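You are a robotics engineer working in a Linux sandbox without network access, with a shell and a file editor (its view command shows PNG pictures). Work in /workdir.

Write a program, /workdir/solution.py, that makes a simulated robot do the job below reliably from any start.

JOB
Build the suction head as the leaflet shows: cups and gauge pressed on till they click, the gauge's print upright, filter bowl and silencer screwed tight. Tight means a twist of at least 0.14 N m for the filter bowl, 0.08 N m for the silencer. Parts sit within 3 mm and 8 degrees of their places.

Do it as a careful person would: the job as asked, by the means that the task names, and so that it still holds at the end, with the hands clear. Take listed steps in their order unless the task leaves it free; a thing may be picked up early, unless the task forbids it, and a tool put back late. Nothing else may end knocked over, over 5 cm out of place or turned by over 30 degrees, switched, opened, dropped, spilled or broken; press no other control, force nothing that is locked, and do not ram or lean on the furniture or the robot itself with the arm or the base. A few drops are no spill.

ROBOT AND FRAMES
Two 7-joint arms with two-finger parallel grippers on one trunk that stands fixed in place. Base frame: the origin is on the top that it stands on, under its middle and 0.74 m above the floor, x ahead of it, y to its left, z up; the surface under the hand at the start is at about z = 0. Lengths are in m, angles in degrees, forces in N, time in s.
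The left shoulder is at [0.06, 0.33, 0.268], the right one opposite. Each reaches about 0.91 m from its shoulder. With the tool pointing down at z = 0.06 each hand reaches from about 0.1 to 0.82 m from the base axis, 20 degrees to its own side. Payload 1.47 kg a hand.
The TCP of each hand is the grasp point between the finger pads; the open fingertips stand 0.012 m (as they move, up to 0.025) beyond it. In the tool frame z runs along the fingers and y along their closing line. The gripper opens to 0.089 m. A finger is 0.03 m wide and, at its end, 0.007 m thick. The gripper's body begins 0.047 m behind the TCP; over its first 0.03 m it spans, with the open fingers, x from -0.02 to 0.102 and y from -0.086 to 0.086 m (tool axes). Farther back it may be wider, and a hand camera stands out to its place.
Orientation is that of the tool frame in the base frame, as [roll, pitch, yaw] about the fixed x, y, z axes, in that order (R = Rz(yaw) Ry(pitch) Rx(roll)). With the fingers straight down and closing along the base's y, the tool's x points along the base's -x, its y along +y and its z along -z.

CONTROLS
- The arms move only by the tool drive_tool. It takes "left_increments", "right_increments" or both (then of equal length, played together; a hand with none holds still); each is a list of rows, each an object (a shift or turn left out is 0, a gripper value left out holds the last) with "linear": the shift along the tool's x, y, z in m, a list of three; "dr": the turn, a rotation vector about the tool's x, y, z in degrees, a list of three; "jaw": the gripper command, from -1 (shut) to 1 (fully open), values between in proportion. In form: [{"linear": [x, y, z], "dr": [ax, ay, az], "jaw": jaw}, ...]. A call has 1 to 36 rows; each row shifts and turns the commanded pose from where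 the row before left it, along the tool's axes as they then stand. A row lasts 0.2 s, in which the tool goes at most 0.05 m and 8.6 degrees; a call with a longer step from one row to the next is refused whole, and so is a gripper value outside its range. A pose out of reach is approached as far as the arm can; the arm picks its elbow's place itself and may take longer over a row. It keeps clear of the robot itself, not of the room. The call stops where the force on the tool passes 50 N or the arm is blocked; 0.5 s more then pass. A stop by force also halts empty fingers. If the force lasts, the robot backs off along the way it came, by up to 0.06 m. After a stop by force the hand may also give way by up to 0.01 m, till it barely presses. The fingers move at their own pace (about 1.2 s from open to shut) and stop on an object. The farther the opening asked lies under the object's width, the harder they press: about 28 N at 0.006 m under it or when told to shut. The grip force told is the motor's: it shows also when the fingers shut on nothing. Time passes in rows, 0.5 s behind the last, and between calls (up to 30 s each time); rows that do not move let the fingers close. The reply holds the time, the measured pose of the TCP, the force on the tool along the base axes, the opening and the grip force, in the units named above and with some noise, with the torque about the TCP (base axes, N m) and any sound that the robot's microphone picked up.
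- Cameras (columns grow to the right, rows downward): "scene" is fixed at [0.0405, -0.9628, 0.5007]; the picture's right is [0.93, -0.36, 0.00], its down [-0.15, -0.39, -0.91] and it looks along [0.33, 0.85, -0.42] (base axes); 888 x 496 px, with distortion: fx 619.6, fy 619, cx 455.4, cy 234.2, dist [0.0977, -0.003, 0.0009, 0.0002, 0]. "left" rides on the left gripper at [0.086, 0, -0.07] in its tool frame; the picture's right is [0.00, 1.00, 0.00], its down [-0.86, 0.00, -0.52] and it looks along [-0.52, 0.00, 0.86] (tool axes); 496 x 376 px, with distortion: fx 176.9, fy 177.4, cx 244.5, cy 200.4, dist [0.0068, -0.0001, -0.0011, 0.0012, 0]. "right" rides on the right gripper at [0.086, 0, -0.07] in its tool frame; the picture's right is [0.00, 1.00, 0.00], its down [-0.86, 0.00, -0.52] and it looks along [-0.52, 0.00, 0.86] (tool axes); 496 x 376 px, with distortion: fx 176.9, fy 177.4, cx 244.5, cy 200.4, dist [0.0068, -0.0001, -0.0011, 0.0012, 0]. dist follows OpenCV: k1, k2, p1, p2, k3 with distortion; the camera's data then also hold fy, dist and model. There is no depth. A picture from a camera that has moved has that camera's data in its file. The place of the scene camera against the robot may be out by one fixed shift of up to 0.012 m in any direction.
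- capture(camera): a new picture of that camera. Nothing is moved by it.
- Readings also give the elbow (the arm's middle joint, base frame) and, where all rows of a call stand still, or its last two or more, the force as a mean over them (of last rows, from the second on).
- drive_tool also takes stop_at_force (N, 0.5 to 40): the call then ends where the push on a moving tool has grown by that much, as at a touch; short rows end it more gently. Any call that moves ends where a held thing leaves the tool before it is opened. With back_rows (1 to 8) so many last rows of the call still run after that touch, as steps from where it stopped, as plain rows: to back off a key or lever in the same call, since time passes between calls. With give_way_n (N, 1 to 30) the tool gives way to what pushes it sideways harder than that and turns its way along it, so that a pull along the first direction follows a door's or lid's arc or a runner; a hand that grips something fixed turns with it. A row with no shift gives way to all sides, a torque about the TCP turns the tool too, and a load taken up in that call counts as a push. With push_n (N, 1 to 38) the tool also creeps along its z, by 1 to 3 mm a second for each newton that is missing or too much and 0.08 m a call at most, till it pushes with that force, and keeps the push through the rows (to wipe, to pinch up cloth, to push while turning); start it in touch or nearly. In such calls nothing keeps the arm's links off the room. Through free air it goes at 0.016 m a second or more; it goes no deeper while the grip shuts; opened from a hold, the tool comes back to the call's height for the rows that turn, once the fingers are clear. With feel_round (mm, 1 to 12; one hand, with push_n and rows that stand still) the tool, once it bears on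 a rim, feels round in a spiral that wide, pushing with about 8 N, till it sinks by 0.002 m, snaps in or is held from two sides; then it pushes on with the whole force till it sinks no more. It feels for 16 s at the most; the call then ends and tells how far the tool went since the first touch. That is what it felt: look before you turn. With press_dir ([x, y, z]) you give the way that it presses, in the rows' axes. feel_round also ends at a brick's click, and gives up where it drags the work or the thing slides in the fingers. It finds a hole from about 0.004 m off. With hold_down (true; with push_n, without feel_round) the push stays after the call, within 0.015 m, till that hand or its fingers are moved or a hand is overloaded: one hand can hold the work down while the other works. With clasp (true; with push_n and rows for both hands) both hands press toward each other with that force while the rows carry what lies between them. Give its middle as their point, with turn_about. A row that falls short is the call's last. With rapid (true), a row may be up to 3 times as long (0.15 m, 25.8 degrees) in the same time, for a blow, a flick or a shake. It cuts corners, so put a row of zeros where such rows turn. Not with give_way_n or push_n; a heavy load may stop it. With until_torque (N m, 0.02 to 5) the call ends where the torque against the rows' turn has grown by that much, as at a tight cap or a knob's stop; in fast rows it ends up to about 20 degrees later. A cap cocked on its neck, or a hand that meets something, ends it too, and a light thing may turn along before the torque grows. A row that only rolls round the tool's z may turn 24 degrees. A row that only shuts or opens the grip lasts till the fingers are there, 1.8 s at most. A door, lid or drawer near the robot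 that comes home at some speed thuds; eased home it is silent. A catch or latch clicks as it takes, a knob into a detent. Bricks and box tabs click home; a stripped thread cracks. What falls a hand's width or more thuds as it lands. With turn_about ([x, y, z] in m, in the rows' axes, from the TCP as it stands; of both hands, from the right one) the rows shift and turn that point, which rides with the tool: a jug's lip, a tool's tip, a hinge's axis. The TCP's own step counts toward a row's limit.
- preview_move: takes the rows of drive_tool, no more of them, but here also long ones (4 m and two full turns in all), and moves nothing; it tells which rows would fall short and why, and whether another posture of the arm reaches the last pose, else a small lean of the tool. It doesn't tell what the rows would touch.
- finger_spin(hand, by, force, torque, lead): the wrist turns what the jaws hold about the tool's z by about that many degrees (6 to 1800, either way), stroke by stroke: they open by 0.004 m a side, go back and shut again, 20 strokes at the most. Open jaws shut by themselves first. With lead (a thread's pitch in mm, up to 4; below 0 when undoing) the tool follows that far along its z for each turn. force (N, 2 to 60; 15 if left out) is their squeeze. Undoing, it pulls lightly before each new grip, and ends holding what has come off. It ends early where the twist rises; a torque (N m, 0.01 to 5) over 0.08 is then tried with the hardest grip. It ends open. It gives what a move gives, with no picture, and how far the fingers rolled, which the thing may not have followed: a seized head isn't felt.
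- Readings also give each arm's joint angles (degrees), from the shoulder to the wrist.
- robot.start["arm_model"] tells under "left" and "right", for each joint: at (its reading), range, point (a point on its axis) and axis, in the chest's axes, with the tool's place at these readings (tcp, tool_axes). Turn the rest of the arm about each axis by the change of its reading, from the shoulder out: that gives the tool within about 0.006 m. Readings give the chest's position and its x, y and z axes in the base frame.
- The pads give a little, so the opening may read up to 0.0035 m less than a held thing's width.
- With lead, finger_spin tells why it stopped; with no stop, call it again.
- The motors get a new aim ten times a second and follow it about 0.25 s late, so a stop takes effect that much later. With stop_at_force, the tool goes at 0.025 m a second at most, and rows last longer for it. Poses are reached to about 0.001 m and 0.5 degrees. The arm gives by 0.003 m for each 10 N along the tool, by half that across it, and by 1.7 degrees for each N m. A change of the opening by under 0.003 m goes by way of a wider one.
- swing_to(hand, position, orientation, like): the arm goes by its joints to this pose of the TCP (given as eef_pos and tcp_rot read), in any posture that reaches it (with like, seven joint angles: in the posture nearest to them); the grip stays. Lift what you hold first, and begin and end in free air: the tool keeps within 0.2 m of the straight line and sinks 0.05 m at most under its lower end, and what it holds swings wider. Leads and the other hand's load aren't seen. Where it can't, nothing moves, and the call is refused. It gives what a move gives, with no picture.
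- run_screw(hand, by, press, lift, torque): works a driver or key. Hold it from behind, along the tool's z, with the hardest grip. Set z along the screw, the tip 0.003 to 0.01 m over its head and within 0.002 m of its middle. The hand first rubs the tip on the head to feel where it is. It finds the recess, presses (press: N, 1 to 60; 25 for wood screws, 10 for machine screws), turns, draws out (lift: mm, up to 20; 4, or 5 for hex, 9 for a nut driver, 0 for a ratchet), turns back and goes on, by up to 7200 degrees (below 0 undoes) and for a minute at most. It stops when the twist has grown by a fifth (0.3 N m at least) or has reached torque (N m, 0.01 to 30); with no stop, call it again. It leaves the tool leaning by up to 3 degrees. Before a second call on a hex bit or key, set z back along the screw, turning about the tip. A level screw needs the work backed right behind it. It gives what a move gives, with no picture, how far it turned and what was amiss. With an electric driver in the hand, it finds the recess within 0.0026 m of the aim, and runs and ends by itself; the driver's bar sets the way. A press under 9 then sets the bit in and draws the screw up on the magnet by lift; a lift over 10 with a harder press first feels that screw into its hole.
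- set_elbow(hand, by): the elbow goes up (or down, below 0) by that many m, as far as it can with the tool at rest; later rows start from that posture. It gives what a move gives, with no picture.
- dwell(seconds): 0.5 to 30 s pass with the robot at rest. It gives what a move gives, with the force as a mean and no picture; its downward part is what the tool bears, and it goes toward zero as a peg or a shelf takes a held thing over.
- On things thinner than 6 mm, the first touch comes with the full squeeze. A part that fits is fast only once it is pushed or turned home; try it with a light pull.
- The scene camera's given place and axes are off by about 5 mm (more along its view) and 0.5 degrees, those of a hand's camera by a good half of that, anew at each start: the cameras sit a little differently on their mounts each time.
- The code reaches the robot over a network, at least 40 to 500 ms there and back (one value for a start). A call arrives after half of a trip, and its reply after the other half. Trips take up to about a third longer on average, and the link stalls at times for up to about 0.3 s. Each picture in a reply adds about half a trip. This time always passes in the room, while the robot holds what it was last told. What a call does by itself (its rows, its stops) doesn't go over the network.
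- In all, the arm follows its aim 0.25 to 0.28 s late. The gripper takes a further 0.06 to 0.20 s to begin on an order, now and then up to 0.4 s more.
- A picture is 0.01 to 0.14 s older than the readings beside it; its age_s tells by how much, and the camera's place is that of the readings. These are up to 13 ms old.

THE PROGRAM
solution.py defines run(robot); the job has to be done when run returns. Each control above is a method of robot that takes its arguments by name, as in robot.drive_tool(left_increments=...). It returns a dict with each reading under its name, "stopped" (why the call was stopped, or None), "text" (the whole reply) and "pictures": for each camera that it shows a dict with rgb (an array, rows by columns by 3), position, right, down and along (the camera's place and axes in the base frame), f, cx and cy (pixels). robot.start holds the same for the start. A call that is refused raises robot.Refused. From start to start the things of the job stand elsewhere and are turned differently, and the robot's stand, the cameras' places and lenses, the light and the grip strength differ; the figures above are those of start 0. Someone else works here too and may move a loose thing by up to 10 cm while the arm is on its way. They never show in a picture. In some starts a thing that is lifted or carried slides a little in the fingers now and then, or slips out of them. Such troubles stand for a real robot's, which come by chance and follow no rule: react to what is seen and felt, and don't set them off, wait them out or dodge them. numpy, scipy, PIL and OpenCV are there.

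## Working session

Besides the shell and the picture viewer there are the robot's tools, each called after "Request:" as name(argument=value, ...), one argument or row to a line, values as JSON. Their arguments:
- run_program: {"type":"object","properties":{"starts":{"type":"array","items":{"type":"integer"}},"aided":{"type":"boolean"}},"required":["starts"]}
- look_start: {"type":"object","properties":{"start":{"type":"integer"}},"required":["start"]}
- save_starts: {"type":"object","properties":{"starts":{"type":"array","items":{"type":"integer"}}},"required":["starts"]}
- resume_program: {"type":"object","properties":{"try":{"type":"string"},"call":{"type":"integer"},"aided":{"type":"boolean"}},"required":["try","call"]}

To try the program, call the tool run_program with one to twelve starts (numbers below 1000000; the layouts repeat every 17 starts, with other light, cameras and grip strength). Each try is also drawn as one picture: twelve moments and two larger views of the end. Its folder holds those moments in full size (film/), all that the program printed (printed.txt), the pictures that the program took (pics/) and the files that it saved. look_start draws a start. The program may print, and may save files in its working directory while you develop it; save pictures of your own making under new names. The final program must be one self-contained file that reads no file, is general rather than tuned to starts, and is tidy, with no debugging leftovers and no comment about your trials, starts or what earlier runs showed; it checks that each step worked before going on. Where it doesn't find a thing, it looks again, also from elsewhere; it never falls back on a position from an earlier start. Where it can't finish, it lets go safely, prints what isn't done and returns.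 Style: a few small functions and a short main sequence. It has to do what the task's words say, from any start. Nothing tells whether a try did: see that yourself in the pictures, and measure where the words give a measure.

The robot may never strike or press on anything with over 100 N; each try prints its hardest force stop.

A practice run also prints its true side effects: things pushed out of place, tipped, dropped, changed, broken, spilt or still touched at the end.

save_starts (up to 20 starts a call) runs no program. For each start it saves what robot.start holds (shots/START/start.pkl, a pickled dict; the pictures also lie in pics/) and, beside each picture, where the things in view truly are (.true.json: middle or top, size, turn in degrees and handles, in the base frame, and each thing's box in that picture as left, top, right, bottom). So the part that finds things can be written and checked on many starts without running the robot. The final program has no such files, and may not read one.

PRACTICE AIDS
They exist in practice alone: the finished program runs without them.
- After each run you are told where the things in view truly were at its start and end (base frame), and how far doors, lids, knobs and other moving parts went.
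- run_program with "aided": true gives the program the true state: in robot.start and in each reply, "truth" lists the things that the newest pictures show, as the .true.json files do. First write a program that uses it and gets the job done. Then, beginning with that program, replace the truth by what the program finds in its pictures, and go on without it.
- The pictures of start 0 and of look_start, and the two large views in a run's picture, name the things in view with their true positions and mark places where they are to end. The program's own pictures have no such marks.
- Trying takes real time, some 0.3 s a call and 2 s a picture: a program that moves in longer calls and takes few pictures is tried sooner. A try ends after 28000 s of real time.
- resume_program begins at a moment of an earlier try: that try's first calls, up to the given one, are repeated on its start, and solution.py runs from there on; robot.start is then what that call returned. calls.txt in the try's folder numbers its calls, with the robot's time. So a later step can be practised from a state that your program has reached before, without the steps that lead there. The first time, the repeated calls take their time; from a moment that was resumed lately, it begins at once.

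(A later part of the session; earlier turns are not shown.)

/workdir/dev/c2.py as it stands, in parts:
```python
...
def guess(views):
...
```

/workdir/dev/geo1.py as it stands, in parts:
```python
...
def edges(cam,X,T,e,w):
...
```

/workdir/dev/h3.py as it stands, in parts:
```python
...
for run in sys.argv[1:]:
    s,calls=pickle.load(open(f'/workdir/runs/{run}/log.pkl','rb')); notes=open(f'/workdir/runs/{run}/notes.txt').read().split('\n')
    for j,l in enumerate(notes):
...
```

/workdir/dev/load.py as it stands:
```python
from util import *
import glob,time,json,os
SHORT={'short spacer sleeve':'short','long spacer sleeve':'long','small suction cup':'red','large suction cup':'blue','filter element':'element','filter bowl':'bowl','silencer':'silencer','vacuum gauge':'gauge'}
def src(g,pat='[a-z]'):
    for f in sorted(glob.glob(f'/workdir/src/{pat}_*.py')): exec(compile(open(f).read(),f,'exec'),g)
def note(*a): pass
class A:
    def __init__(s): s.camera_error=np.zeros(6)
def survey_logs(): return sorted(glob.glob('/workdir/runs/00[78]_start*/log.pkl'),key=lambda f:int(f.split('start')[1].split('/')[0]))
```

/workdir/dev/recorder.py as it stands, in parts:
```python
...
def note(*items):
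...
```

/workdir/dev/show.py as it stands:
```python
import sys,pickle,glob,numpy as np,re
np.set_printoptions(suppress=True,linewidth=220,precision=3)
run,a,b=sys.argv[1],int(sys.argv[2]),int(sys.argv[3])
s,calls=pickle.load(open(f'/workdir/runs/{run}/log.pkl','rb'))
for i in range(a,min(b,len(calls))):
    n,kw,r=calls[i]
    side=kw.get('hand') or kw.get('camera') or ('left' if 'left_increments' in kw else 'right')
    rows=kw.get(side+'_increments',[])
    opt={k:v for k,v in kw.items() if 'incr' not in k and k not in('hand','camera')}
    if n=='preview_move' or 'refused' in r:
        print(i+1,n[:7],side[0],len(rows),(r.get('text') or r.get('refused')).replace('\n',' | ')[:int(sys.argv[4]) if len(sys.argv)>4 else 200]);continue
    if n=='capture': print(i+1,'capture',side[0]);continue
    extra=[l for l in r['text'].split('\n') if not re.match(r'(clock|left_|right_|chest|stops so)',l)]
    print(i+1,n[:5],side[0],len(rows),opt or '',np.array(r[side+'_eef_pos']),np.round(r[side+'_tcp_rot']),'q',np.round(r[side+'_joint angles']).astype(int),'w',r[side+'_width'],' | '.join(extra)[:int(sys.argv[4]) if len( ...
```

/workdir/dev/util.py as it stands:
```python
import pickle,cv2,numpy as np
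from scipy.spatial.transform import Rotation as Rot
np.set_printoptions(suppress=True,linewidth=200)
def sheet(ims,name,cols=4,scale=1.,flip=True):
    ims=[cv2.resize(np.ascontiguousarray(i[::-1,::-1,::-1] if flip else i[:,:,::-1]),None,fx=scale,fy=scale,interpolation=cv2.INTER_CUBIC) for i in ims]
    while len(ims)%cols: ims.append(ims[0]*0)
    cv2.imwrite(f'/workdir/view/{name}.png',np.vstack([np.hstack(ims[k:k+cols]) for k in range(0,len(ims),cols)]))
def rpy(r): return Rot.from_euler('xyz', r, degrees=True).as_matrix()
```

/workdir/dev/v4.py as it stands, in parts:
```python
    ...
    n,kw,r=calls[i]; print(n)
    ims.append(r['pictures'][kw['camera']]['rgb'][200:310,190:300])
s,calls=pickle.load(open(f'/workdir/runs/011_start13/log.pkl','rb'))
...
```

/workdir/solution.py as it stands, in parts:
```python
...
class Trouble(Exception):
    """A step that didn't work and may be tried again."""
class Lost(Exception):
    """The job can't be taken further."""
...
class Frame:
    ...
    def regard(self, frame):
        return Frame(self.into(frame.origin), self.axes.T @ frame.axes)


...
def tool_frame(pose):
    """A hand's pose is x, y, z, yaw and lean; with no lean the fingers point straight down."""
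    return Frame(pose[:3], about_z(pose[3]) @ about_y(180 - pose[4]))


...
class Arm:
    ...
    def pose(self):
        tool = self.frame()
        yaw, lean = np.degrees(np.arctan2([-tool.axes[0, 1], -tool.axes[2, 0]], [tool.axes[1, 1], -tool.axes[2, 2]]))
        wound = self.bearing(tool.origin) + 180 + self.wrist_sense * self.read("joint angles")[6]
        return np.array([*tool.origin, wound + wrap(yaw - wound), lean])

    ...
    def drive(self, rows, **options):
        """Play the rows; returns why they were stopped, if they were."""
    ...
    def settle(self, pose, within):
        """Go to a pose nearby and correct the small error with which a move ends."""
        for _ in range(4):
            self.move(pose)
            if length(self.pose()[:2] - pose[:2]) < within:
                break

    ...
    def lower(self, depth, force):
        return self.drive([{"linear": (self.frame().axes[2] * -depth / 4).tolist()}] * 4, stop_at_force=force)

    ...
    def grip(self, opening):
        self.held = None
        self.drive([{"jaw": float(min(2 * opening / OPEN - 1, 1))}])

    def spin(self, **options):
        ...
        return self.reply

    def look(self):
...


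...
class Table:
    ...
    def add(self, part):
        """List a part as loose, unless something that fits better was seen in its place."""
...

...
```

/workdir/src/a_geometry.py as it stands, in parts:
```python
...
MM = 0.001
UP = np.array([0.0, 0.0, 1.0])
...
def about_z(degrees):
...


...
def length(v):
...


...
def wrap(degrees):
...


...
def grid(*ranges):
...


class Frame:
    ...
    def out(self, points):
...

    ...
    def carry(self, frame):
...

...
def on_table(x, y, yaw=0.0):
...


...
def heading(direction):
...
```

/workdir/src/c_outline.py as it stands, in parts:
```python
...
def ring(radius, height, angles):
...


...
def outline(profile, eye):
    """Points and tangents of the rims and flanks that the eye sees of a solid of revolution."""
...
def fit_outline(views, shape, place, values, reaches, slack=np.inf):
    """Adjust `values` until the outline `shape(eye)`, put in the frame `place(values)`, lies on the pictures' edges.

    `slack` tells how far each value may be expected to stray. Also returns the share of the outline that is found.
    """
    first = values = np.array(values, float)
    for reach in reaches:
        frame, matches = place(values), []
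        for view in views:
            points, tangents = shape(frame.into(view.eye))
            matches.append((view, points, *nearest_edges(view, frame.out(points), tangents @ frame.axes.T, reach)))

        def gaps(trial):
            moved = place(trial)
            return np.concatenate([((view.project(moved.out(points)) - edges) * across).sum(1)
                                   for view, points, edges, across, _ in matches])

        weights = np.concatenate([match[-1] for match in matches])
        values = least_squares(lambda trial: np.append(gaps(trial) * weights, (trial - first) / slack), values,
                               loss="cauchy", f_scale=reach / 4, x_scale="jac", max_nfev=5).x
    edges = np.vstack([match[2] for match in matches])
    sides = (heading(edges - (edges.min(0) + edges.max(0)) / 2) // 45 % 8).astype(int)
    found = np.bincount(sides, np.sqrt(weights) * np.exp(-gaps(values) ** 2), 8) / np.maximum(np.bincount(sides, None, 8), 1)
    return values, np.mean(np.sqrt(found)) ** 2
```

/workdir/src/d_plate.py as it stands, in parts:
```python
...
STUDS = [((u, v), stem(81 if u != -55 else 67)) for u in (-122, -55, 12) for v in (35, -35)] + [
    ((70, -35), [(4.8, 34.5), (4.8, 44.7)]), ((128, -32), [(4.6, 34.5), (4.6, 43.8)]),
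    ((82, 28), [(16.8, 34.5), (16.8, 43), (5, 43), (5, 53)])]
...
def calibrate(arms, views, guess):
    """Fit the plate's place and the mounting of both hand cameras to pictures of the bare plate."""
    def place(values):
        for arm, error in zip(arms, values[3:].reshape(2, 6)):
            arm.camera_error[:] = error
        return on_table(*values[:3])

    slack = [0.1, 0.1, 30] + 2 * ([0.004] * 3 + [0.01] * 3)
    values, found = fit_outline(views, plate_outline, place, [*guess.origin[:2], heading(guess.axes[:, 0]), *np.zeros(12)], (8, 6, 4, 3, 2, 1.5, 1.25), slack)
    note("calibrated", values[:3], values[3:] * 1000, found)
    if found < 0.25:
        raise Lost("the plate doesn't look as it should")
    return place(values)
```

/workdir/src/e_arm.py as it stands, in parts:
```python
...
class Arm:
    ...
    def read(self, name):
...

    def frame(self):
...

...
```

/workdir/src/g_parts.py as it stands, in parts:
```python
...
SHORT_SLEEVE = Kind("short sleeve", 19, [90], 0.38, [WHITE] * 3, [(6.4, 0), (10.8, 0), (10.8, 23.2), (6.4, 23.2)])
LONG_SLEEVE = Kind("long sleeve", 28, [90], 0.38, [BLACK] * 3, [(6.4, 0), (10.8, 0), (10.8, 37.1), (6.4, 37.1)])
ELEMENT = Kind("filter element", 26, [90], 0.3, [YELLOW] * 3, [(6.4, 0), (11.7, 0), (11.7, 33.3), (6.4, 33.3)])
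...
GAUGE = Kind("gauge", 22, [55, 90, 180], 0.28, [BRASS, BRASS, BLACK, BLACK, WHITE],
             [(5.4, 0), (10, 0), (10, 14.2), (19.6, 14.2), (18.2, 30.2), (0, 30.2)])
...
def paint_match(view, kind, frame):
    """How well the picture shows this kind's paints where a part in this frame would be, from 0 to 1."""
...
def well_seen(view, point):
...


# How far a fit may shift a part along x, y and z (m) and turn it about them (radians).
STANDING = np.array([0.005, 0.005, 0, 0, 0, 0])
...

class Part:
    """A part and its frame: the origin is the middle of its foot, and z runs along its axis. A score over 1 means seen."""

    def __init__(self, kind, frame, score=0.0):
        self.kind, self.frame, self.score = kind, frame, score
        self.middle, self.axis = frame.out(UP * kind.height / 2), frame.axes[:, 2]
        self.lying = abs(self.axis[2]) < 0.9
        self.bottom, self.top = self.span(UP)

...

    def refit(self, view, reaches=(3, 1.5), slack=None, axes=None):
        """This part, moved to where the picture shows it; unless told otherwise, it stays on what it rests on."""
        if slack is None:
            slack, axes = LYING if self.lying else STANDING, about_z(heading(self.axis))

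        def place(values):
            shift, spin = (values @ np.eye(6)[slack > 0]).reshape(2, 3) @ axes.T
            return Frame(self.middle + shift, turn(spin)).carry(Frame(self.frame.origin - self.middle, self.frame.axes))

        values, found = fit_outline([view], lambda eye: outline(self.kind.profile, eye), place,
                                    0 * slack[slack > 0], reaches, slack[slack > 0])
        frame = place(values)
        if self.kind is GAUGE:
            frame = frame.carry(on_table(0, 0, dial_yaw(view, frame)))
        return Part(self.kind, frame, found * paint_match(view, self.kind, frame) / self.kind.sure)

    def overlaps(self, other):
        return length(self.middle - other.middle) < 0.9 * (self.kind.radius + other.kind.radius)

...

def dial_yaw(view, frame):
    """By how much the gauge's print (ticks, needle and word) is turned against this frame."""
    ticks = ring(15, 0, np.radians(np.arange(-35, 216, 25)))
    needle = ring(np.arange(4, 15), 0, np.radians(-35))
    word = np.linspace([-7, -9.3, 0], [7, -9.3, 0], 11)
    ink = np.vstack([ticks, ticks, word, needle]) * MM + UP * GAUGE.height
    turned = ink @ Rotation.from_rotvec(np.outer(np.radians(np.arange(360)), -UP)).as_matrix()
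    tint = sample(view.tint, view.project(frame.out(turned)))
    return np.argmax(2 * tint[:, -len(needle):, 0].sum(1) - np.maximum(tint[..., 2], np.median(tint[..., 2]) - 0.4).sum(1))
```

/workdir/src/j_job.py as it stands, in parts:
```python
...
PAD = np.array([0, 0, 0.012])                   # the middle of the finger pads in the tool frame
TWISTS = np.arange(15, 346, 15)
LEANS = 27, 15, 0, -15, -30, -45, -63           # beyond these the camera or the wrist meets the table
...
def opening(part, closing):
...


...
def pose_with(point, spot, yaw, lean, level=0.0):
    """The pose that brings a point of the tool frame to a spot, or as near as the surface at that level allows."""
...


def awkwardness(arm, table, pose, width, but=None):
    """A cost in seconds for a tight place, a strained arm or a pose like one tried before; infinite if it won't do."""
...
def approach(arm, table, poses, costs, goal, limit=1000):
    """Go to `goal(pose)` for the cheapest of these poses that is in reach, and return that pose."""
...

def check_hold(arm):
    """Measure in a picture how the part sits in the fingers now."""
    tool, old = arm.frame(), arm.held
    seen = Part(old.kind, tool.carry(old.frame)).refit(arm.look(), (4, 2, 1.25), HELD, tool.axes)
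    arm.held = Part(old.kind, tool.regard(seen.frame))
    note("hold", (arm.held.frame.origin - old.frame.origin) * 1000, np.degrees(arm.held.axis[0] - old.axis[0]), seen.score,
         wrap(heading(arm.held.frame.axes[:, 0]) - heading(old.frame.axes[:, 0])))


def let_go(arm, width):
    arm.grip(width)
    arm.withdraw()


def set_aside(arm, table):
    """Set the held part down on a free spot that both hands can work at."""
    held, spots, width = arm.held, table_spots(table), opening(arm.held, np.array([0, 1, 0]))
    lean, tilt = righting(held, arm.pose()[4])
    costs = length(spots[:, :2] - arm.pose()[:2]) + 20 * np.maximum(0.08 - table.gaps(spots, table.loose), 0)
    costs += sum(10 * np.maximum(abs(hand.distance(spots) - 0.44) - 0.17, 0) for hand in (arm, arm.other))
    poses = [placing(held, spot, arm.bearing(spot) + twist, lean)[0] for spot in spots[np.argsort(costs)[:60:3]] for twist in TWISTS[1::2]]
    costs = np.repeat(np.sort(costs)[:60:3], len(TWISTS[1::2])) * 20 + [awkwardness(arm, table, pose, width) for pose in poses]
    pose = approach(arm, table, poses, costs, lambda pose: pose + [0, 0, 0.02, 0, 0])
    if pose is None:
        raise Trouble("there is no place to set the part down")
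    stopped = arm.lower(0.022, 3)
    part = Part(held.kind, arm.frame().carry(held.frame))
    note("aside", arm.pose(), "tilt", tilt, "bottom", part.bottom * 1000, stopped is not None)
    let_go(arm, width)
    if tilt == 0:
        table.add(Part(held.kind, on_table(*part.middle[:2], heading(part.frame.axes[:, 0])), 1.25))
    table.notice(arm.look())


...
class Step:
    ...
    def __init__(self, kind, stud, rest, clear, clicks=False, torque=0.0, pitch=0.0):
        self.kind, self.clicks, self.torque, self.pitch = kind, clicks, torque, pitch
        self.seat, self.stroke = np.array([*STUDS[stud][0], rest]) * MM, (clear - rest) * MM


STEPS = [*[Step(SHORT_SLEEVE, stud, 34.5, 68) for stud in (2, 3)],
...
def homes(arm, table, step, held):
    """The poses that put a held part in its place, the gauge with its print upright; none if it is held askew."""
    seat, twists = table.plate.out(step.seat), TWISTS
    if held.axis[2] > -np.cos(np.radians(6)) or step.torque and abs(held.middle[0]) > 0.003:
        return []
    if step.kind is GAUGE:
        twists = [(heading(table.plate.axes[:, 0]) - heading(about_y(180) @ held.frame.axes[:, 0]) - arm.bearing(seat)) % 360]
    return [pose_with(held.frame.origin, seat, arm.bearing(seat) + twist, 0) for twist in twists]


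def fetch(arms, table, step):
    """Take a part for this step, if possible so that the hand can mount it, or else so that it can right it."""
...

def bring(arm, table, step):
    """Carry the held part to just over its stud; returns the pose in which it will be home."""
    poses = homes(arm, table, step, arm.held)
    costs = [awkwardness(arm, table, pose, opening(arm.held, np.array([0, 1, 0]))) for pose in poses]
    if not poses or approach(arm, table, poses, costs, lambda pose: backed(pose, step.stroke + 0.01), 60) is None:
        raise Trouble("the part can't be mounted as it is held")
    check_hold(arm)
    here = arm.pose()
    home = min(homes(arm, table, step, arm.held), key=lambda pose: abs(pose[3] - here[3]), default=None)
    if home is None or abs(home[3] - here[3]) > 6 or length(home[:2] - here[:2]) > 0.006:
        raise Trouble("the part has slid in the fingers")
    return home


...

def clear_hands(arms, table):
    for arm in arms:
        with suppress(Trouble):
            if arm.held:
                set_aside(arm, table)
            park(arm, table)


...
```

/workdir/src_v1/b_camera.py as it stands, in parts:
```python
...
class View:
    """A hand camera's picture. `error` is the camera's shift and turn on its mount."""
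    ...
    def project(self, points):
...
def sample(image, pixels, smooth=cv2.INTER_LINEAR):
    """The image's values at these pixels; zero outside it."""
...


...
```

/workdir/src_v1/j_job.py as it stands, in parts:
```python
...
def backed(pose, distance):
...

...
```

```bash
cd /workdir/dev; cat det3.py; cat > d2.py <<'E'
from load import *
import re,sys
src(globals(),'[a-j]')
# in-hand and close views of the gauge, with the truth
V=[]
for f in sorted(glob.glob('/workdir/runs/0*_start*/log.pkl')):
    if int(f.split('/')[3][:3])<9: continue
    s,calls=pickle.load(open(f,'rb')); notes=open(f.replace('log.pkl','notes.txt')).read().split('\n')
    cal=[l for l in notes if 'calibrated' in l][0]; err=np.array(eval(re.findall(r'\[.*?\]',cal)[1])).reshape(2,6)/1000
    for i,(n,kw,r) in enumerate(calls):
        if n!='capture' or 'truth' not in r: continue
        side=kw['camera']; t=[t for t in r['truth'] if 'gauge' in t['name']]
        if not t or t[0]['tilt']>1: continue
        t=t[0]; v=View(r['pictures'][side],err[int(side=='right')]); c=np.array(t['centre'])
        held=length(c-v.eye)<0.135
        if held or (well_seen(v,c) and length(c-v.eye)<.33): V.append((f[14:-8],i+1,held,r['pictures'][side],v.error,c,t['yaw']))
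pickle.dump(V,open('dial.pkl','wb')); print(len(V),sum(v[2] for v in V))
E
python d2.py
```

```text
from f3 import *
SV=pickle.load(open('survey.pkl','rb'))
def work(k):
    d=SV[k]
    views=[View(p,d['err'][c]) for c,p in d['pics']]
    T=Table(Frame(*d['plate']),on_table(*d['leaf']),[AA(.33),AA(-.33)])
    for v in views: T.notice(v)
    out=[];used=[];sc=[]
    for t in d['truth']:
        if t['name'] not in KN: continue
        c=np.array(t['centre']); m=[p for p in T.loose if p.kind is KN[t['name']] and length(p.middle-c)<.006]
        if not m: out.append(f"  {k} MISSED {SHORT[t['name']]} {c}")
        else: used.append(m[0]); sc.append((t['name'],m[0].score,length((m[0].middle-c)[:2])))
    out+=[f"  {k} FALSE {p.kind.name} {np.round(p.middle,3)} {p.score:.2f}" for p in T.loose if p not in used]
    return out,sc
if __name__=='__main__':
    from multiprocessing import Pool
    cv2.setNumThreads(1)
    R=Pool(2).map(work,list(SV))
    print('\n'.join(sum([r[0] for r in R],[])))
    sc=sum([r[1] for r in R],[])
    for n in KN: print(n,np.round(np.percentile([s[1] for s in sc if s[0]==n],[0,10,50,100]),2),'err',np.round(1000*np.max([s[2] for s in sc if s[0]==n]),1))
191 10
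```

```bash
cd /workdir/dev; cat > d3.py <<'E'
from load import *
src(globals(),'[a-j]')
V=pickle.load(open('dial.pkl','rb'))
def arc(radii,degrees):
    return ring(np.array(radii)[:,None]*MM,GAUGE.height,np.radians(degrees)).reshape(-1,3)
def read_dial(view,frame,w_needle=1,w_word=.5,w_hub=3):
    ticks=np.arange(-35,216,25)
    word=np.linspace([-7,-9.3,0],[7,-9.3,0],9)*MM+UP*GAUGE.height
    marks=[(arc([14.7,16],ticks),1),(arc([14.7,16],ticks+12.5),-1),(arc(range(3,14,2),[-35]),w_needle),(word,w_word),(arc([0],[0]),w_hub)]
    points=np.vstack([m for m,_ in marks]); weights=np.concatenate([np.full(len(m),w) for m,w in marks])
    ink=cv2.morphologyEx(np.log(view.rgb[...,1]+8),cv2.MORPH_BLACKHAT,np.ones((5,5)))
    trials=grid(*[np.arange(-4,5)*.0006]*2,np.arange(360)).reshape(-1,3)
    turned=points@Rotation.from_rotvec(np.outer(np.radians(trials[:,2]),-UP)).as_matrix()+(trials*[1,1,0])[:,None]
    score=sample(ink,view.project(frame.out(turned)))@weights
    return frame.carry(on_table(*trials[score.argmax()])),score.max()
if __name__=='__main__':
  rng=np.random.default_rng(0)
  for kw in ({},dict(w_needle=2),dict(w_word=1,w_needle=2),dict(w_word=0,w_needle=2)):
    E=[]
    for name,i,held,p,err,c,yaw in V[::1]:
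        v=View(p,err)
        for k in range(4 if held else 1):
            f=Frame(c-UP*.015+rng.normal(0,.0008,3)*[1,1,held],about_z(rng.uniform(0,360)))
            t=time.time(); g,sc=read_dial(v,f,**kw); t=time.time()-t
            old=wrap(heading(f.axes[:,0])+dial_yaw(v,f)-yaw)
            E.append((held,length(c-v.eye),wrap(heading(g.axes[:,0])-yaw),old,sc,t))
    E=np.array(E)
    print(kw,'time',E[:,5].mean().round(2))
    for lab,m in (('held',E[:,0]>0),('close',(E[:,0]==0)&(E[:,1]<.21)),('far',E[:,1]>=.21)):
        e=E[m]; print(' ',lab,len(e),'new median',np.median(e[:,2]).round(1),np.percentile(abs(e[:,2]),[50,90,100]).round(1),'old',np.percentile(abs(e[:,3]),[50,90,100]).round(1),'score',np.percentile(e[:,4],[0,50]).round(1))
E
python d3.py
```

```text
{} time 0.16
  held 40 new median 0.0 [ 0.4  1.  21.1] old [  4.5  18.2 155.4] score [ 6.7 10.7]
  close 28 new median 0.2 [0.4 0.9 1.1] old [ 2.2  6.2 17.9] score [ 5.2 13.6]
  far 153 new median 0.1 [ 0.4  1.  53.9] old [  1.4   8.5 134.4] score [1.4 8.3]
{'w_needle': 2} time 0.15
  held 40 new median 0.1 [0.4 1.  2.3] old [ 5.2 16.  95.9] score [ 9.2 13.3]
  close 28 new median 0.1 [0.3 1.2 1.7] old [ 1.8  8.5 18.1] score [ 6.4 15.1]
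  far 153 new median -0.1 [ 0.3  1.  52. ] old [  2.4  14.8 132.5] score [1.9 9.9]
{'w_word': 1, 'w_needle': 2} time 0.16
  held 40 new median 0.3 [0.5 1.2 2.1] old [  3.5  15.1 155.7] score [ 9.6 14. ]
  close 28 new median 0.0 [0.4 0.9 1.9] old [ 3.   7.4 15.4] score [ 7.2 16.9]
  far 153 new median -0.1 [ 0.4  1.5 52.5] old [  1.9  10.4 128.7] score [ 2.1 10.8]
{'w_word': 0, 'w_needle': 2} time 0.16
  held 40 new median 0.2 [  0.5   1.2 180. ] old [ 4.1 19.2 38.1] score [ 7.1 12.4]
  close 28 new median 0.2 [0.4 1.  1.3] old [ 3.2 11.6 19.3] score [ 6.  15.7]
  far 153 new median 0.2 [  0.4   1.1 147.6] old [  2.6  16.8 134.2] score [1.8 9.4]
```

```bash
cd /workdir; python dev/show.py 011_start13 66 76 260 | cut -c1-400; awk '$1>=63 && $1<=80' runs/011_start13/notes.txt | cut -c1-200
```

```text
67 drive l 16  [0.217 0.4   0.105] [180.  -0. 146.] q [ -6 -68 -26 181 -26  67 140] w 0.0888 left joints allow a turn about the tool's z of: [280.0, -40.0]
68 drive l 1  [0.218 0.4   0.105] [180.  -0. 146.] q [ -6 -68 -25 181 -26  67 140] w 0.0346 left joints allow a turn about the tool's z of: [280.0, -40.0]
69 capture l
70 drive l 1  [0.219 0.401 0.067] [-180.    0.  146.] q [ 15 -81 -64 181 -64  80 162] w 0.0346 left joints allow a turn about the tool's z of: [280.0, -10.0]
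71 drive l 1 {'stop_at_force': 8} [0.22  0.401 0.034] [180.  -0. 146.] q [  21 -105  -90  181  -90  105  168] w 0.0346 left hand out of reach, approached as far as the arm can: row 1 (row 1: the arm would meet the robot's body; short by 0.004 m and 0.0 degrees) | left joints allow a turn about the tool's z of: [280.0, 0.0]
72 drive l 1  [0.22  0.401 0.033] [180.  -0. 146.] q [  21 -104  -90  181  -90  105  168] w 0.0205 left joints allow a turn about the tool's z of: [280.0, 0.0]
73 drive l 4  [0.22  0.401 0.176] [-180.   -0.  146.] q [ 28 -87 -39 168 -39  97 166] w 0.0205 left joints allow a turn about the tool's z of: [270.0, -30.0]
74 preview l 19 every row is in reach
75 drive l 20  [0.349 0.131 0.113] [-180.   -0.   42.] q [104 -32 -70 148 -40  52 107] w 0.0205 left joints allow a turn about the tool's z of: [300.0, -80.0]
76 capture l
63 103s calibrated [0.32, 0.08, -89.98] [-2.14, -0.21, 2.13, -3.41, 1.38, -7.16, -1.99, -1.28, -1.25, -0.85, 3.79, -3.97] 0.527
63 103s STEP short sleeve [-55.0, 35.0, 34.5]
63 103s plan left [212.83, 404.08, 11.6] [0.0, 0.0, 1.0] 20.3 of [np.float64(20.3), np.float64(44.9)]
69 125s close short sleeve [212.71, 404.35, 0.0] [0.0, 0.0, 1.0] score 2.09 shift [-0.12, 0.273, 0.0]
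71 129s STOPPED None True
72 131s grasp left [0.219, 0.4, 0.031, 325.86, 0.0] off [1.49, 0.18, 2.3] width 20.5 22.0
76 138s hold [-1.53, -0.09, 1.18] -0.813 0.917 -0.002
```

```bash
cd /workdir; cp -r src src_v2; python - <<'E'
def sub(p,a,b):
    s=open(p).read(); assert s.count(a)==1,(p,a,s.count(a)); open(p,'w').write(s.replace(a,b))
def between(p,a,b,new):
    s=open(p).read(); i=s.index(a); j=s.index(b,i); open(p,'w').write(s[:i]+new+s[j:])
p='src/c_outline.py'
between(p,"    edges = np.vstack([match[2]","    return values, np.mean","""    edges = np.vstack([match[2] for match in matches])
    sides = (heading(edges - (edges.min(0) + edges.max(0)) / 2) // 45 % 8).astype(int)
    found = np.bincount(sides, np.sqrt(weights) * np.exp(-gaps(values) ** 2), 8) / np.maximum(np.bincount(sides, None, 8), 1)
""")
p='src/d_plate.py'
between(p,"    values, found = fit_outline","    return place(values)","""    values = [*guess.origin[:2], heading(guess.axes[:, 0]), *np.zeros(12)]
    values, _ = fit_outline(views, plate_outline, place, values, (8, 6, 4, 3, 2, 1.5, 1.25), slack)
    found = max(fit_outline([view], plate_outline, place, values, [1.25], 1e-9)[1] for view in views)
    note("calibrated", values[:3], values[3:] * 1000, found)
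    if found < 0.25:
        raise Lost("the plate doesn't look as it should")
""")
p='src/g_parts.py'
between(p,"# How far a fit may shift","class Part:","")
between(p,"    def refit(","    def overlaps",'''    def refit(self, view, reaches=(3, 1.5)):
        """This part, shifted (and if it lies, turned) on what it rests on to where the picture shows it."""
        def place(values):
            moved = Frame(self.middle + [*values[:2], 0], about_z(values[2] * self.lying))
            return moved.carry(Frame(self.frame.origin - self.middle, self.frame.axes))

        values, found = fit_outline([view], lambda eye: outline(self.kind.profile, eye), place, np.zeros(3), reaches, [0.005, 0.005, 17])
        frame = place(values)
        score = found * paint_match(view, self.kind, frame) / self.kind.sure
        if self.kind is GAUGE and self.axis[2] > 0.9 and score > 1:
            frame = frame.carry(on_table(0, 0, dial_yaw(view, frame)))
        return Part(self.kind, frame, score)

''')
s=open(p).read(); s=s[:s.index("def dial_yaw")]+'''def dial_yaw(view, frame):
    """By how much the gauge's print (ticks, needle, hub and word) is turned against this frame."""
    def arc(radii, degrees):
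        return ring(np.array(radii)[:, None], 0, np.radians(degrees)).reshape(-1, 3)

    ticks, word = np.arange(-35, 216, 25), np.linspace([-7, -9.3, 0], [7, -9.3, 0], 9)
    inked = np.vstack([arc([14.7, 16], ticks), arc(range(3, 15), [-35]), arc([0] * 3, [0]), word])
    blank = arc([14.7, 16], ticks + 12.5)
    ink = cv2.morphologyEx(np.log(view.rgb[..., 1] + 8), cv2.MORPH_BLACKHAT, np.ones((5, 5)))
    trials = grid(*[np.arange(-4, 5) * 0.6] * 2, np.arange(360)).reshape(-1, 3)
    turns = Rotation.from_rotvec(np.outer(np.radians(trials[:, 2]), -UP)).as_matrix()

    def darkness(marks):
        return sample(ink, view.project(frame.out((marks @ turns + trials[:, None] * [1, 1, 0]) * MM + UP * GAUGE.height))).sum(1)

    return wrap(trials[np.argmax(darkness(inked) - darkness(blank)), 2])


'''
open(p,'w').write(s)
p='src/j_job.py'
between(p,"def check_hold","def let_go","")
sub(p,"""    if held.axis[2] > -np.cos(np.radians(6)) or step.torque and abs(held.middle[0]) > 0.003:""","""    if held.axis[2] > -np.cos(np.radians(6)):""")
between(p,"def bring(","def clear_hands",'''def home_cost(arm, table, home):
    return awkwardness(arm, table, home, opening(arm.held, CLOSING))


def bring(arm, table, step):
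    """Carry the held part to just over its stud; returns the pose in which it will be home."""
    poses = homes(arm, table, step, arm.held)
    costs = [home_cost(arm, table, pose) for pose in poses]
    home = approach(arm, table, poses, costs, lambda pose: backed(pose, step.stroke + 0.015), 60) if poses else None
    if home is None:
        raise Trouble("the part can't be mounted as it is held")
    arm.settle(backed(home, step.stroke + 0.003), 0.0006)
    return turn_print_upright(arm, table, step, home) if step.kind is GAUGE else home


def turn_print_upright(arm, table, step, home):
    """Read the print of the held gauge, which may have turned in the fingers, and make up for that."""
    for _ in range(4):
        error = dial_yaw(arm.look(), Frame(arm.frame().out(arm.held.frame.origin), table.plate.axes))
        note("dial", error)
        if abs(error) < 2:
            return home
        home = pose_with(arm.held.frame.origin, table.plate.out(step.seat), arm.pose()[3] - error, 0)
        if abs(error) > 20 or home_cost(arm, table, home) == np.inf:
            break
        arm.settle(backed(home, step.stroke + 0.003), 0.0006)
    raise Trouble("the gauge has turned in the fingers")


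def is_fast(arm):
    """Whether the held part resists a light pull."""
    push = max(arm.read("contact_force")[2], 0)
    return bool(arm.lower(-0.007 - 0.0003 * push, 6 + push))


def insert(arm, step, home):
    """Lower the held part over its stud until it bears, feeling round if it lands on the rim."""
    def on_rim():
        note("at", (arm.pose() - home)[:3] * 1000, arm.heard, arm.read("contact_force"))
        return arm.pose()[2] - home[2] > step.rim and "snap" not in arm.heard

    arm.heard = ""
    arm.lower(arm.pose()[2] - home[2] + 0.004, 5)
    if on_rim():
        arm.push(4)
    if on_rim():
        arm.push(8, feel_round=3)
    if on_rim() and not is_fast(arm):
        raise Trouble("the part doesn't go over its stud")


def press_home(arm):
    """Press until the part clicks; if no click is heard, try it with a light pull."""
    if "snap" not in arm.heard:
        arm.push(13)
    if "snap" not in arm.heard and not is_fast(arm):
        raise Trouble("the part doesn't click home")


def screw_tight(arm, step, seated):
    """Turn the part about its own axis until the torque is reached; if that comes too soon or not at all, undo it."""
    arm.push(6)
    arm.grip(opening(seated, CLOSING))
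    here, rolled = arm.pose(), 0
    arm.settle(np.array([*seated.middle[:2], *here[2:4], 0]), 0.0008)
    for _ in range(3):
        reply = arm.spin(by=1440, torque=step.torque, lead=step.pitch)
        rolled += reply["fingers rolled"]
        note("spun", rolled, reply["stopped"], reply.get("heard"), (arm.pose() - here)[:3] * 1000)
        if "rose to the torque" in reply["text"]:
            if rolled / 360 * step.pitch > 3:
                return
            break
    arm.spin(by=-1440, lead=-step.pitch)
    arm.held = Part(step.kind, tool_frame(here).regard(seated.frame))
    raise Trouble("the thread doesn't take")


def check_print(arm, seated):
    error = dial_yaw(arm.look(), seated.frame)
    note("print", error)
    if abs(error) > 8:
        raise Lost("the gauge's print isn't upright")


def is_over(arm, part):
    return length(arm.pose()[:2] - part.middle[:2]) < 0.01


def fix(arm, table, step, seated):
    """Mount the held part; one that was taken on its stud may be fast there already."""
    if not (is_over(arm, seated) and is_fast(arm)):
        insert(arm, step, bring(arm, table, step))
        if step.clicks:
            press_home(arm)
    if step.torque:
        screw_tight(arm, step, seated)
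    let_go(arm, opening(seated, CLOSING))


def mount(arms, table, step):
    """Do one step; after a mishap the part is set aside or looked for, and the step is begun again."""
    seated = Part(step.kind, Frame(table.plate.out(step.seat), table.plate.axes), 1.25)
    table.upset, arms[0].tried, arms[1].tried = None, [], []
    for _ in range(12):
        try:
            for arm in arms:
                if arm.held:
                    set_aside(arm, table)
            fix(arm := fetch(arms, table, step), table, step, seated)
            break
        except Trouble as trouble:
            note("TROUBLE", trouble)
            table.upset, reason = step.kind, trouble
            if any(is_over(arm, seated) and not arm.held for arm in arms):
                table.add(seated)
    else:
        raise Lost(reason)
    table.mounted.append(seated)
    table.wanted.remove(step.kind)
    if step.kind is GAUGE:
        check_print(arm, seated)


''')
sub(p,"""        self.seat, self.stroke = np.array([*STUDS[stud][0], rest]) * MM, (clear - rest) * MM
""","""        self.seat, self.stroke = np.array([*STUDS[stud][0], rest]) * MM, (clear - rest) * MM
        self.rim = 0.012 if kind in (SHORT_SLEEVE, LONG_SLEEVE) else 0.0055     # higher than this, it isn't over the stud
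""")
s=open(p).read().replace("np.array([0, 1, 0])","CLOSING").replace("TWISTS = np.arange","CLOSING = np.array([0, 1, 0])\nTWISTS = np.arange").replace("    stopped = arm.lower(0.022, 3)","    arm.lower(0.022, 3)").replace(", part.bottom * 1000, stopped is not None)",", part.bottom * 1000)")
open(p,'w').write(s)
E
cat > dev/probe.py <<'E'


# dev only: pull tests, a twist test of the clicked gauge and of the screwed parts
_let_go, _press_home, _insert = let_go, press_home, insert
_cur = {}


def insert(arm, step, home):
    _insert(arm, step, home)
    _cur["step"] = step
    if step.torque or step.kind in (SHORT_SLEEVE, ELEMENT) or step.clicks and "snap" not in arm.heard:
        f = arm.read("contact_force")
        fast = is_fast(arm)
        note("PULL before", step.kind.name, f, fast, (arm.pose() - home)[:3] * 1000, arm.read("contact_force"))
        if not fast:
            arm.lower(0.012, 5)
            arm.push(4)


def press_home(arm):
    _press_home(arm)
    f, z = arm.read("contact_force"), arm.pose()[2]
    note("PULL after", f, is_fast(arm), (arm.pose()[2] - z) * 1000, arm.read("contact_force"), arm.heard)
    if _cur["step"].kind is GAUGE:
        _twist(arm, 0.15)


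def _twist(arm, torque):
    note("TWIST from", arm.read("ft_torque"), arm.pose()[3])
    for _ in range(8):
        arm.drive([{"dr": [0, 0, 0.5]}] * 2 + [{}] * 3)
        note("TWIST", arm.read("ft_torque"), arm.pose()[3])
        if abs(arm.read("ft_torque")[2]) > torque:
            break


def let_go(arm, width):
    step = _cur.pop("step", None)
    if step and step.torque:
        arm.grip(0)
        _twist(arm, 0.3)
    _let_go(arm, width)
E
cat src/[a-z]_*.py dev/probe.py dev/recorder.py > solution.py; cd dev; timeout 500 python det3.py | tail -12
```

```text
short spacer sleeve [1.78 1.97 2.12 2.36] err 1.5
long spacer sleeve [1.86 1.98 2.14 2.29] err 1.6
small suction cup [2.33 2.46 2.72 2.96] err 1.6
large suction cup [1.49 2.67 3.   3.42] err 2.3
filter element [2.11 2.21 2.51 2.94] err 1.0
filter bowl [1.64 1.75 2.04 2.52] err 2.6
silencer [1.9  1.98 2.09 2.27] err 1.5
vacuum gauge [2.22 2.47 2.69 2.82] err 1.9
```

Request:
run_program(
  starts=[0,4,12,10,1],
  aided=true,
)

```text
start 0: the program ran to its end; ended at 842 s after 434 calls; force stops 0; side effects: none; picture: runs/012_start0/film.png
truly, at the start (base frame, m): long spacer sleeve middle [0.234, 0.383, 0.019], turned 68.0 degrees; long spacer sleeve middle [0.466, 0.215, 0.019], turned -138.0 degrees; short spacer sleeve middle [0.184, 0.297, 0.012], turned 101.0 degrees; short spacer sleeve middle [0.235, 0.101, 0.012], turned 17.0 degrees; long spacer sleeve middle [0.358, 0.281, 0.019], turned -35.0 degrees; long spacer sleeve middle [0.299, -0.002, 0.019], turned 129.0 degrees; filter element middle [0.483, 0.276, 0.017], turned 138.0 degrees; large suction cup middle [0.287, -0.316, 0.015], turned -86.0 degrees; large suction cup middle [0.496, -0.157, 0.015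], turned -52.0 degrees; large suction cup middle [0.274, -0.071, 0.015], turned -24.0 degrees; large suction cup middle [0.249, -0.232, 0.015], turned -40.0 degrees; small suction cup middle [0.345, -0.322, 0.015], turned 99.0 degrees; small suction cup middle [0.35, -0.439, 0.015], turned 74.0 degrees; filter bowl middle [0.5, -0.065, 0.026], turned -110.0 degrees; silencer middle [0.318, -0.513, 0.023], turned -50.0 degrees; vacuum gauge middle [0.434, -0.238, 0.015], turned -1.0 degrees
truly, at the end (base frame, m): long spacer sleeve middle [0.405, -0.082, 0.053], turned 69.0 degrees; long spacer sleeve middle [0.405, 0.052, 0.053], turned -156.0 degrees; short spacer sleeve middle [0.336, -0.015, 0.046], turned 109.0 degrees; short spacer sleeve middle [0.406, -0.015, 0.046], turned -1.0 degrees; long spacer sleeve middle [0.335, 0.052, 0.053], turned -5.0 degrees; long spacer sleeve middle [0.335, -0.081, 0.053], turned 140.0 degrees; filter element middle [0.398, -0.152, 0.061], turned 165.0 degrees; large suction cup middle [0.335, 0.052, 0.087], turned -35.0 degrees; large suction cup middle [0.335, -0.082, 0.088], turned -3.0 degrees; large suction cup middle [0.405, -0.082, 0.088], turned -55.0 degrees; large suction cup middle [0.405, 0.052, 0.087], turned 25.0 degrees; small suction cup middle [0.405, -0.015, 0.073], turned 95.0 degrees; small suction cup middle [0.335, -0.015, 0.073], turned 144.0 degrees; filter bowl middle [0.398, -0.152, 0.061], turned 41.0 degrees; round die middle [0.145, -1.025, 0.017], turned -81.0 degrees
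The suction head is built.

start 4: the program ran to its end; ended at 784 s after 536 calls; force stops 0; side effects: none; picture: runs/012_start4/film.png
truly, at the start (base frame, m): long spacer sleeve middle [0.07, 0.207, 0.019], turned 159.0 degrees; long spacer sleeve middle [0.183, 0.065, 0.019], turned 179.0 degrees; short spacer sleeve middle [0.163, 0.186, 0.012], turned -50.0 degrees; short spacer sleeve middle [0.058, 0.123, 0.012], turned -109.0 degrees; long spacer sleeve middle [0.288, 0.269, 0.019], turned 97.0 degrees; long spacer sleeve middle [0.427, 0.057, 0.019], turned -120.0 degrees; filter element middle [0.282, -0.188, 0.017], turned -128.0 degrees; large suction cup middle [0.732, -0.246, 0.015], turned 52.0 degrees; large suction cup middle [0.431, -0.337, 0.015], turned -112.0 degrees; large suction cup middle [0.45, -0.435, 0.015], turned 179.0 degrees; large suction cup middle [0.652, -0.408, 0.015], turned -17.0 degrees; small suction cup middle [0.5, -0.277, 0.015], turned 49.0 degrees; small suction cup middle [0.648, -0.163, 0.015], turned -32.0 degrees; filter bowl middle [0.214, 0.123, 0.026], turned 72.0 degrees; silencer middle [0.445, -0.025, 0.023], turned 26.0 degrees; vacuum gauge middle [0.558, -0.137, 0.015], turned -27.0 degrees
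truly, at the end (base frame, m): long spacer sleeve middle [0.415, -0.055, 0.053], turned 82.0 degrees; long spacer sleeve middle [0.32, 0.04, 0.053], turned 147.0 degrees; short spacer sleeve middle [0.318, -0.057, 0.046], turned -104.0 degrees; short spacer sleeve middle [0.367, -0.007, 0.046], turned -106.0 degrees; long spacer sleeve middle [0.366, -0.104, 0.053], turned 95.0 degrees; long spacer sleeve middle [0.271, -0.009, 0.053], turned -124.0 degrees; filter element middle [0.46, -0.109, 0.061], turned -131.0 degrees; large suction cup middle [0.365, -0.104, 0.087], turned 96.0 degrees; large suction cup middle [0.32, 0.04, 0.087], turned -56.0 degrees; large suction cup middle [0.271, -0.009, 0.088], turned -109.0 degrees; large suction cup middle [0.415, -0.054, 0.087], turned 73.0 degrees; small suction cup middle [0.368, -0.007, 0.074], turned 121.0 degrees; small suction cup middle [0.318, -0.056, 0.074], turned 14.0 degrees; filter bowl middle [0.46, -0.109, 0.061], turned -164.0 degrees; silencer middle [0.45, -0.184, 0.057], turned 7.0 degrees; vacuum gauge middle [0.407, -0.145, 0.049], turned -52.0 degrees
Stopped: the gauge's print isn't upright. Not mounted:

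start 12: the program ran to its end; ended at 760 s after 416 calls; force stops 0; side effects: none; picture: runs/012_start12/film.png
truly, at the start (base frame, m): long spacer sleeve middle [0.248, 0.066, 0.019], turned -39.0 degrees; long spacer sleeve middle [0.291, -0.079, 0.019], turned -90.0 degrees; short spacer sleeve middle [0.496, 0.24, 0.012], turned -67.0 degrees; short spacer sleeve middle [0.545, 0.247, 0.012], turned 105.0 degrees; long spacer sleeve middle [0.356, 0.222, 0.019], turned -153.0 degrees; long spacer sleeve middle [0.376, 0.173, 0.019], turned -163.0 degrees; filter element middle [0.486, 0.074, 0.017], turned -167.0 degrees; large suction cup middle [0.347, -0.403, 0.015], turned -173.0 degrees; large suction cup middle [0.21, -0.123, 0.015], turned -115.0 degrees; large suction cup middle [0.429, -0.318, 0.015], turned -170.0 degrees; small suction cup middle [0.476, -0.16, 0.015], turned 15.0 degrees; small suction cup middle [0.164, -0.27, 0.015], turned -79.0 degrees; filter bowl middle [0.256, 0.332, 0.026], turned -60.0 degrees; silencer middle [0.213, -0.434, 0.023], turned 109.0 degrees; vacuum gauge middle [0.34, -0.305, 0.015], turned -159.0 degrees; leaflet middle [0.656, -0.008, 0.133], turned -89.0 degrees
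truly, at the end (base frame, m): long spacer sleeve middle [0.335, 0.052, 0.053], turned -15.0 degrees; long spacer sleeve middle [0.335, -0.082, 0.053], turned -56.0 degrees; short spacer sleeve middle [0.405, -0.015, 0.046], turned -148.0 degrees; short spacer sleeve middle [0.334, -0.015, 0.046], turned 111.0 degrees; long spacer sleeve middle [0.405, 0.053, 0.053], turned 158.0 degrees; long spacer sleeve middle [0.405, -0.082, 0.053], turned 130.0 degrees; filter element middle [0.398, -0.151, 0.061], turned -152.0 degrees; large suction cup middle [0.335, -0.082, 0.087], turned -86.0 degrees; large suction cup middle [0.405, -0.082, 0.088], turned 87.0 degrees; large suction cup middle [0.405, 0.052, 0.087], turned -38.0 degrees; large suction cup middle [0.335, 0.052, 0.087], turned -177.0 degrees; small suction cup middle [0.335, -0.015, 0.074], turned -20.0 degrees; small suction cup middle [0.405, -0.015, 0.073], turned -31.0 degrees; filter bowl middle [0.398, -0.152, 0.061], turned 19.0 degrees; silencer middle [0.338, -0.198, 0.057], turned 109.0 degrees; vacuum gauge middle [0.335, -0.14, 0.049], turned -97.0 degrees
The suction head is built.

start 10: the program ran to its end; ended at 814 s after 429 calls; force stops 0; side effects: none; picture: runs/012_start10/film.png
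truly, at the start (base frame, m): long spacer sleeve middle [0.252, 0.107, 0.019], turned -140.0 degrees; long spacer sleeve middle [0.26, -0.117, 0.019], turned 50.0 degrees; short spacer sleeve middle [0.235, 0.023, 0.012], turned 156.0 degrees; short spacer sleeve middle [0.113, 0.124, 0.012], turned 75.0 degrees; long spacer sleeve middle [0.333, 0.181, 0.019], turned -49.0 degrees; long spacer sleeve middle [0.307, 0.285, 0.019], turned -71.0 degrees; filter element middle [0.18, 0.164, 0.017], turned 176.0 degrees; large suction cup middle [0.176, -0.253, 0.015], turned -91.0 degrees; large suction cup middle [0.453, -0.113, 0.015], turned -19.0 degrees; large suction cup middle [0.451, -0.239, 0.015], turned -88.0 degrees; large suction cup middle [0.504, -0.18, 0.015], turned 91.0 degrees; small suction cup middle [0.508, -0.398, 0.015], turned 147.0 degrees; small suction cup middle [0.363, -0.264, 0.015], turned -2.0 degrees; filter bowl middle [0.396, 0.14, 0.026], turned -41.0 degrees; silencer middle [0.47, -0.549, 0.023], turned -133.0 degrees; vacuum gauge middle [0.288, -0.235, 0.015], turned -8.0 degrees
truly, at the end (base frame, m): long spacer sleeve middle [0.335, 0.052, 0.053], turned -167.0 degrees; long spacer sleeve middle [0.405, 0.052, 0.053], turned 62.0 degrees; short spacer sleeve middle [0.405, -0.015, 0.046], turned 163.0 degrees; short spacer sleeve middle [0.336, -0.015, 0.046], turned 86.0 degrees; long spacer sleeve middle [0.405, -0.082, 0.053], turned -20.0 degrees; long spacer sleeve middle [0.335, -0.082, 0.053], turned -71.0 degrees; filter element middle [0.398, -0.152, 0.061], turned 116.0 degrees; large suction cup middle [0.405, 0.052, 0.088], turned -60.0 degrees; large suction cup middle [0.405, -0.082, 0.088], turned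 -12.0 degrees; large suction cup middle [0.335, 0.052, 0.087], turned -91.0 degrees; large suction cup middle [0.335, -0.082, 0.087], turned 85.0 degrees; small suction cup middle [0.335, -0.015, 0.074], turned -94.0 degrees; small suction cup middle [0.405, -0.015, 0.073], turned -14.0 degrees; filter bowl middle [0.398, -0.152, 0.061], turned 101.0 degrees; silencer middle [0.338, -0.198, 0.057], turned -138.0 degrees; vacuum gauge middle [0.335, -0.14, 0.049], turned -97.0 degrees
The suction head is built.

start 1: the program ran to its end; ended at 747 s after 401 calls; force stops 0; side effects: none; picture: runs/012_start1/film.png
truly, at the start (base frame, m): long spacer sleeve middle [0.321, 0.472, 0.019], turned -87.0 degrees; long spacer sleeve middle [0.522, 0.005, 0.019], turned 177.0 degrees; short spacer sleeve middle [0.165, 0.425, 0.012], turned 158.0 degrees; short spacer sleeve middle [0.197, -0.022, 0.012], turned 4.0 degrees; long spacer sleeve middle [0.406, 0.426, 0.019], turned 159.0 degrees; long spacer sleeve middle [0.223, 0.142, 0.019], turned 132.0 degrees; filter element middle [0.487, 0.083, 0.017], turned 135.0 degrees; large suction cup middle [0.518, -0.256, 0.015], turned -118.0 degrees; large suction cup middle [0.204, -0.091, 0.015], turned 89.0 degrees; large suction cup middle [0.477, -0.131, 0.015], turned 93.0 degrees; large suction cup middle [0.197, -0.44, 0.015], turned -178.0 degrees; small suction cup middle [0.406, -0.275, 0.015], turned 136.0 degrees; small suction cup middle [0.454, -0.4, 0.015], turned -19.0 degrees; filter bowl middle [0.331, 0.226, 0.026], turned -179.0 degrees; silencer middle [0.455, 0.007, 0.023], turned 14.0 degrees; vacuum gauge middle [0.383, -0.436, 0.015], turned -160.0 degrees
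truly, at the end (base frame, m): long spacer sleeve middle [0.335, 0.152, 0.053], turned -103.0 degrees; long spacer sleeve middle [0.335, 0.018, 0.053], turned 132.0 degrees; short spacer sleeve middle [0.335, 0.085, 0.046], turned 150.0 degrees; short spacer sleeve middle [0.405, 0.086, 0.046], turned 18.0 degrees; long spacer sleeve middle [0.405, 0.018, 0.053], turned 56.0 degrees; long spacer sleeve middle [0.405, 0.152, 0.053], turned -176.0 degrees; filter element middle [0.398, -0.052, 0.061], turned 145.0 degrees; large suction cup middle [0.335, 0.018, 0.088], turned -29.0 degrees; large suction cup middle [0.405, 0.018, 0.087], turned 127.0 degrees; large suction cup middle [0.405, 0.152, 0.087], turned -40.0 degrees; small suction cup middle [0.405, 0.085, 0.073], turned 179.0 degrees; filter bowl middle [0.398, -0.052, 0.061], turned -23.0 degrees; silencer middle [0.338, -0.098, 0.057], turned -2.0 degrees; vacuum gauge middle [0.335, -0.04, 0.049], turned -98.0 degrees; round die middle [0.145, -0.925, 0.017], turned -81.0 degrees
Stopped: the gauge's print isn't upright. Not mounted:
```

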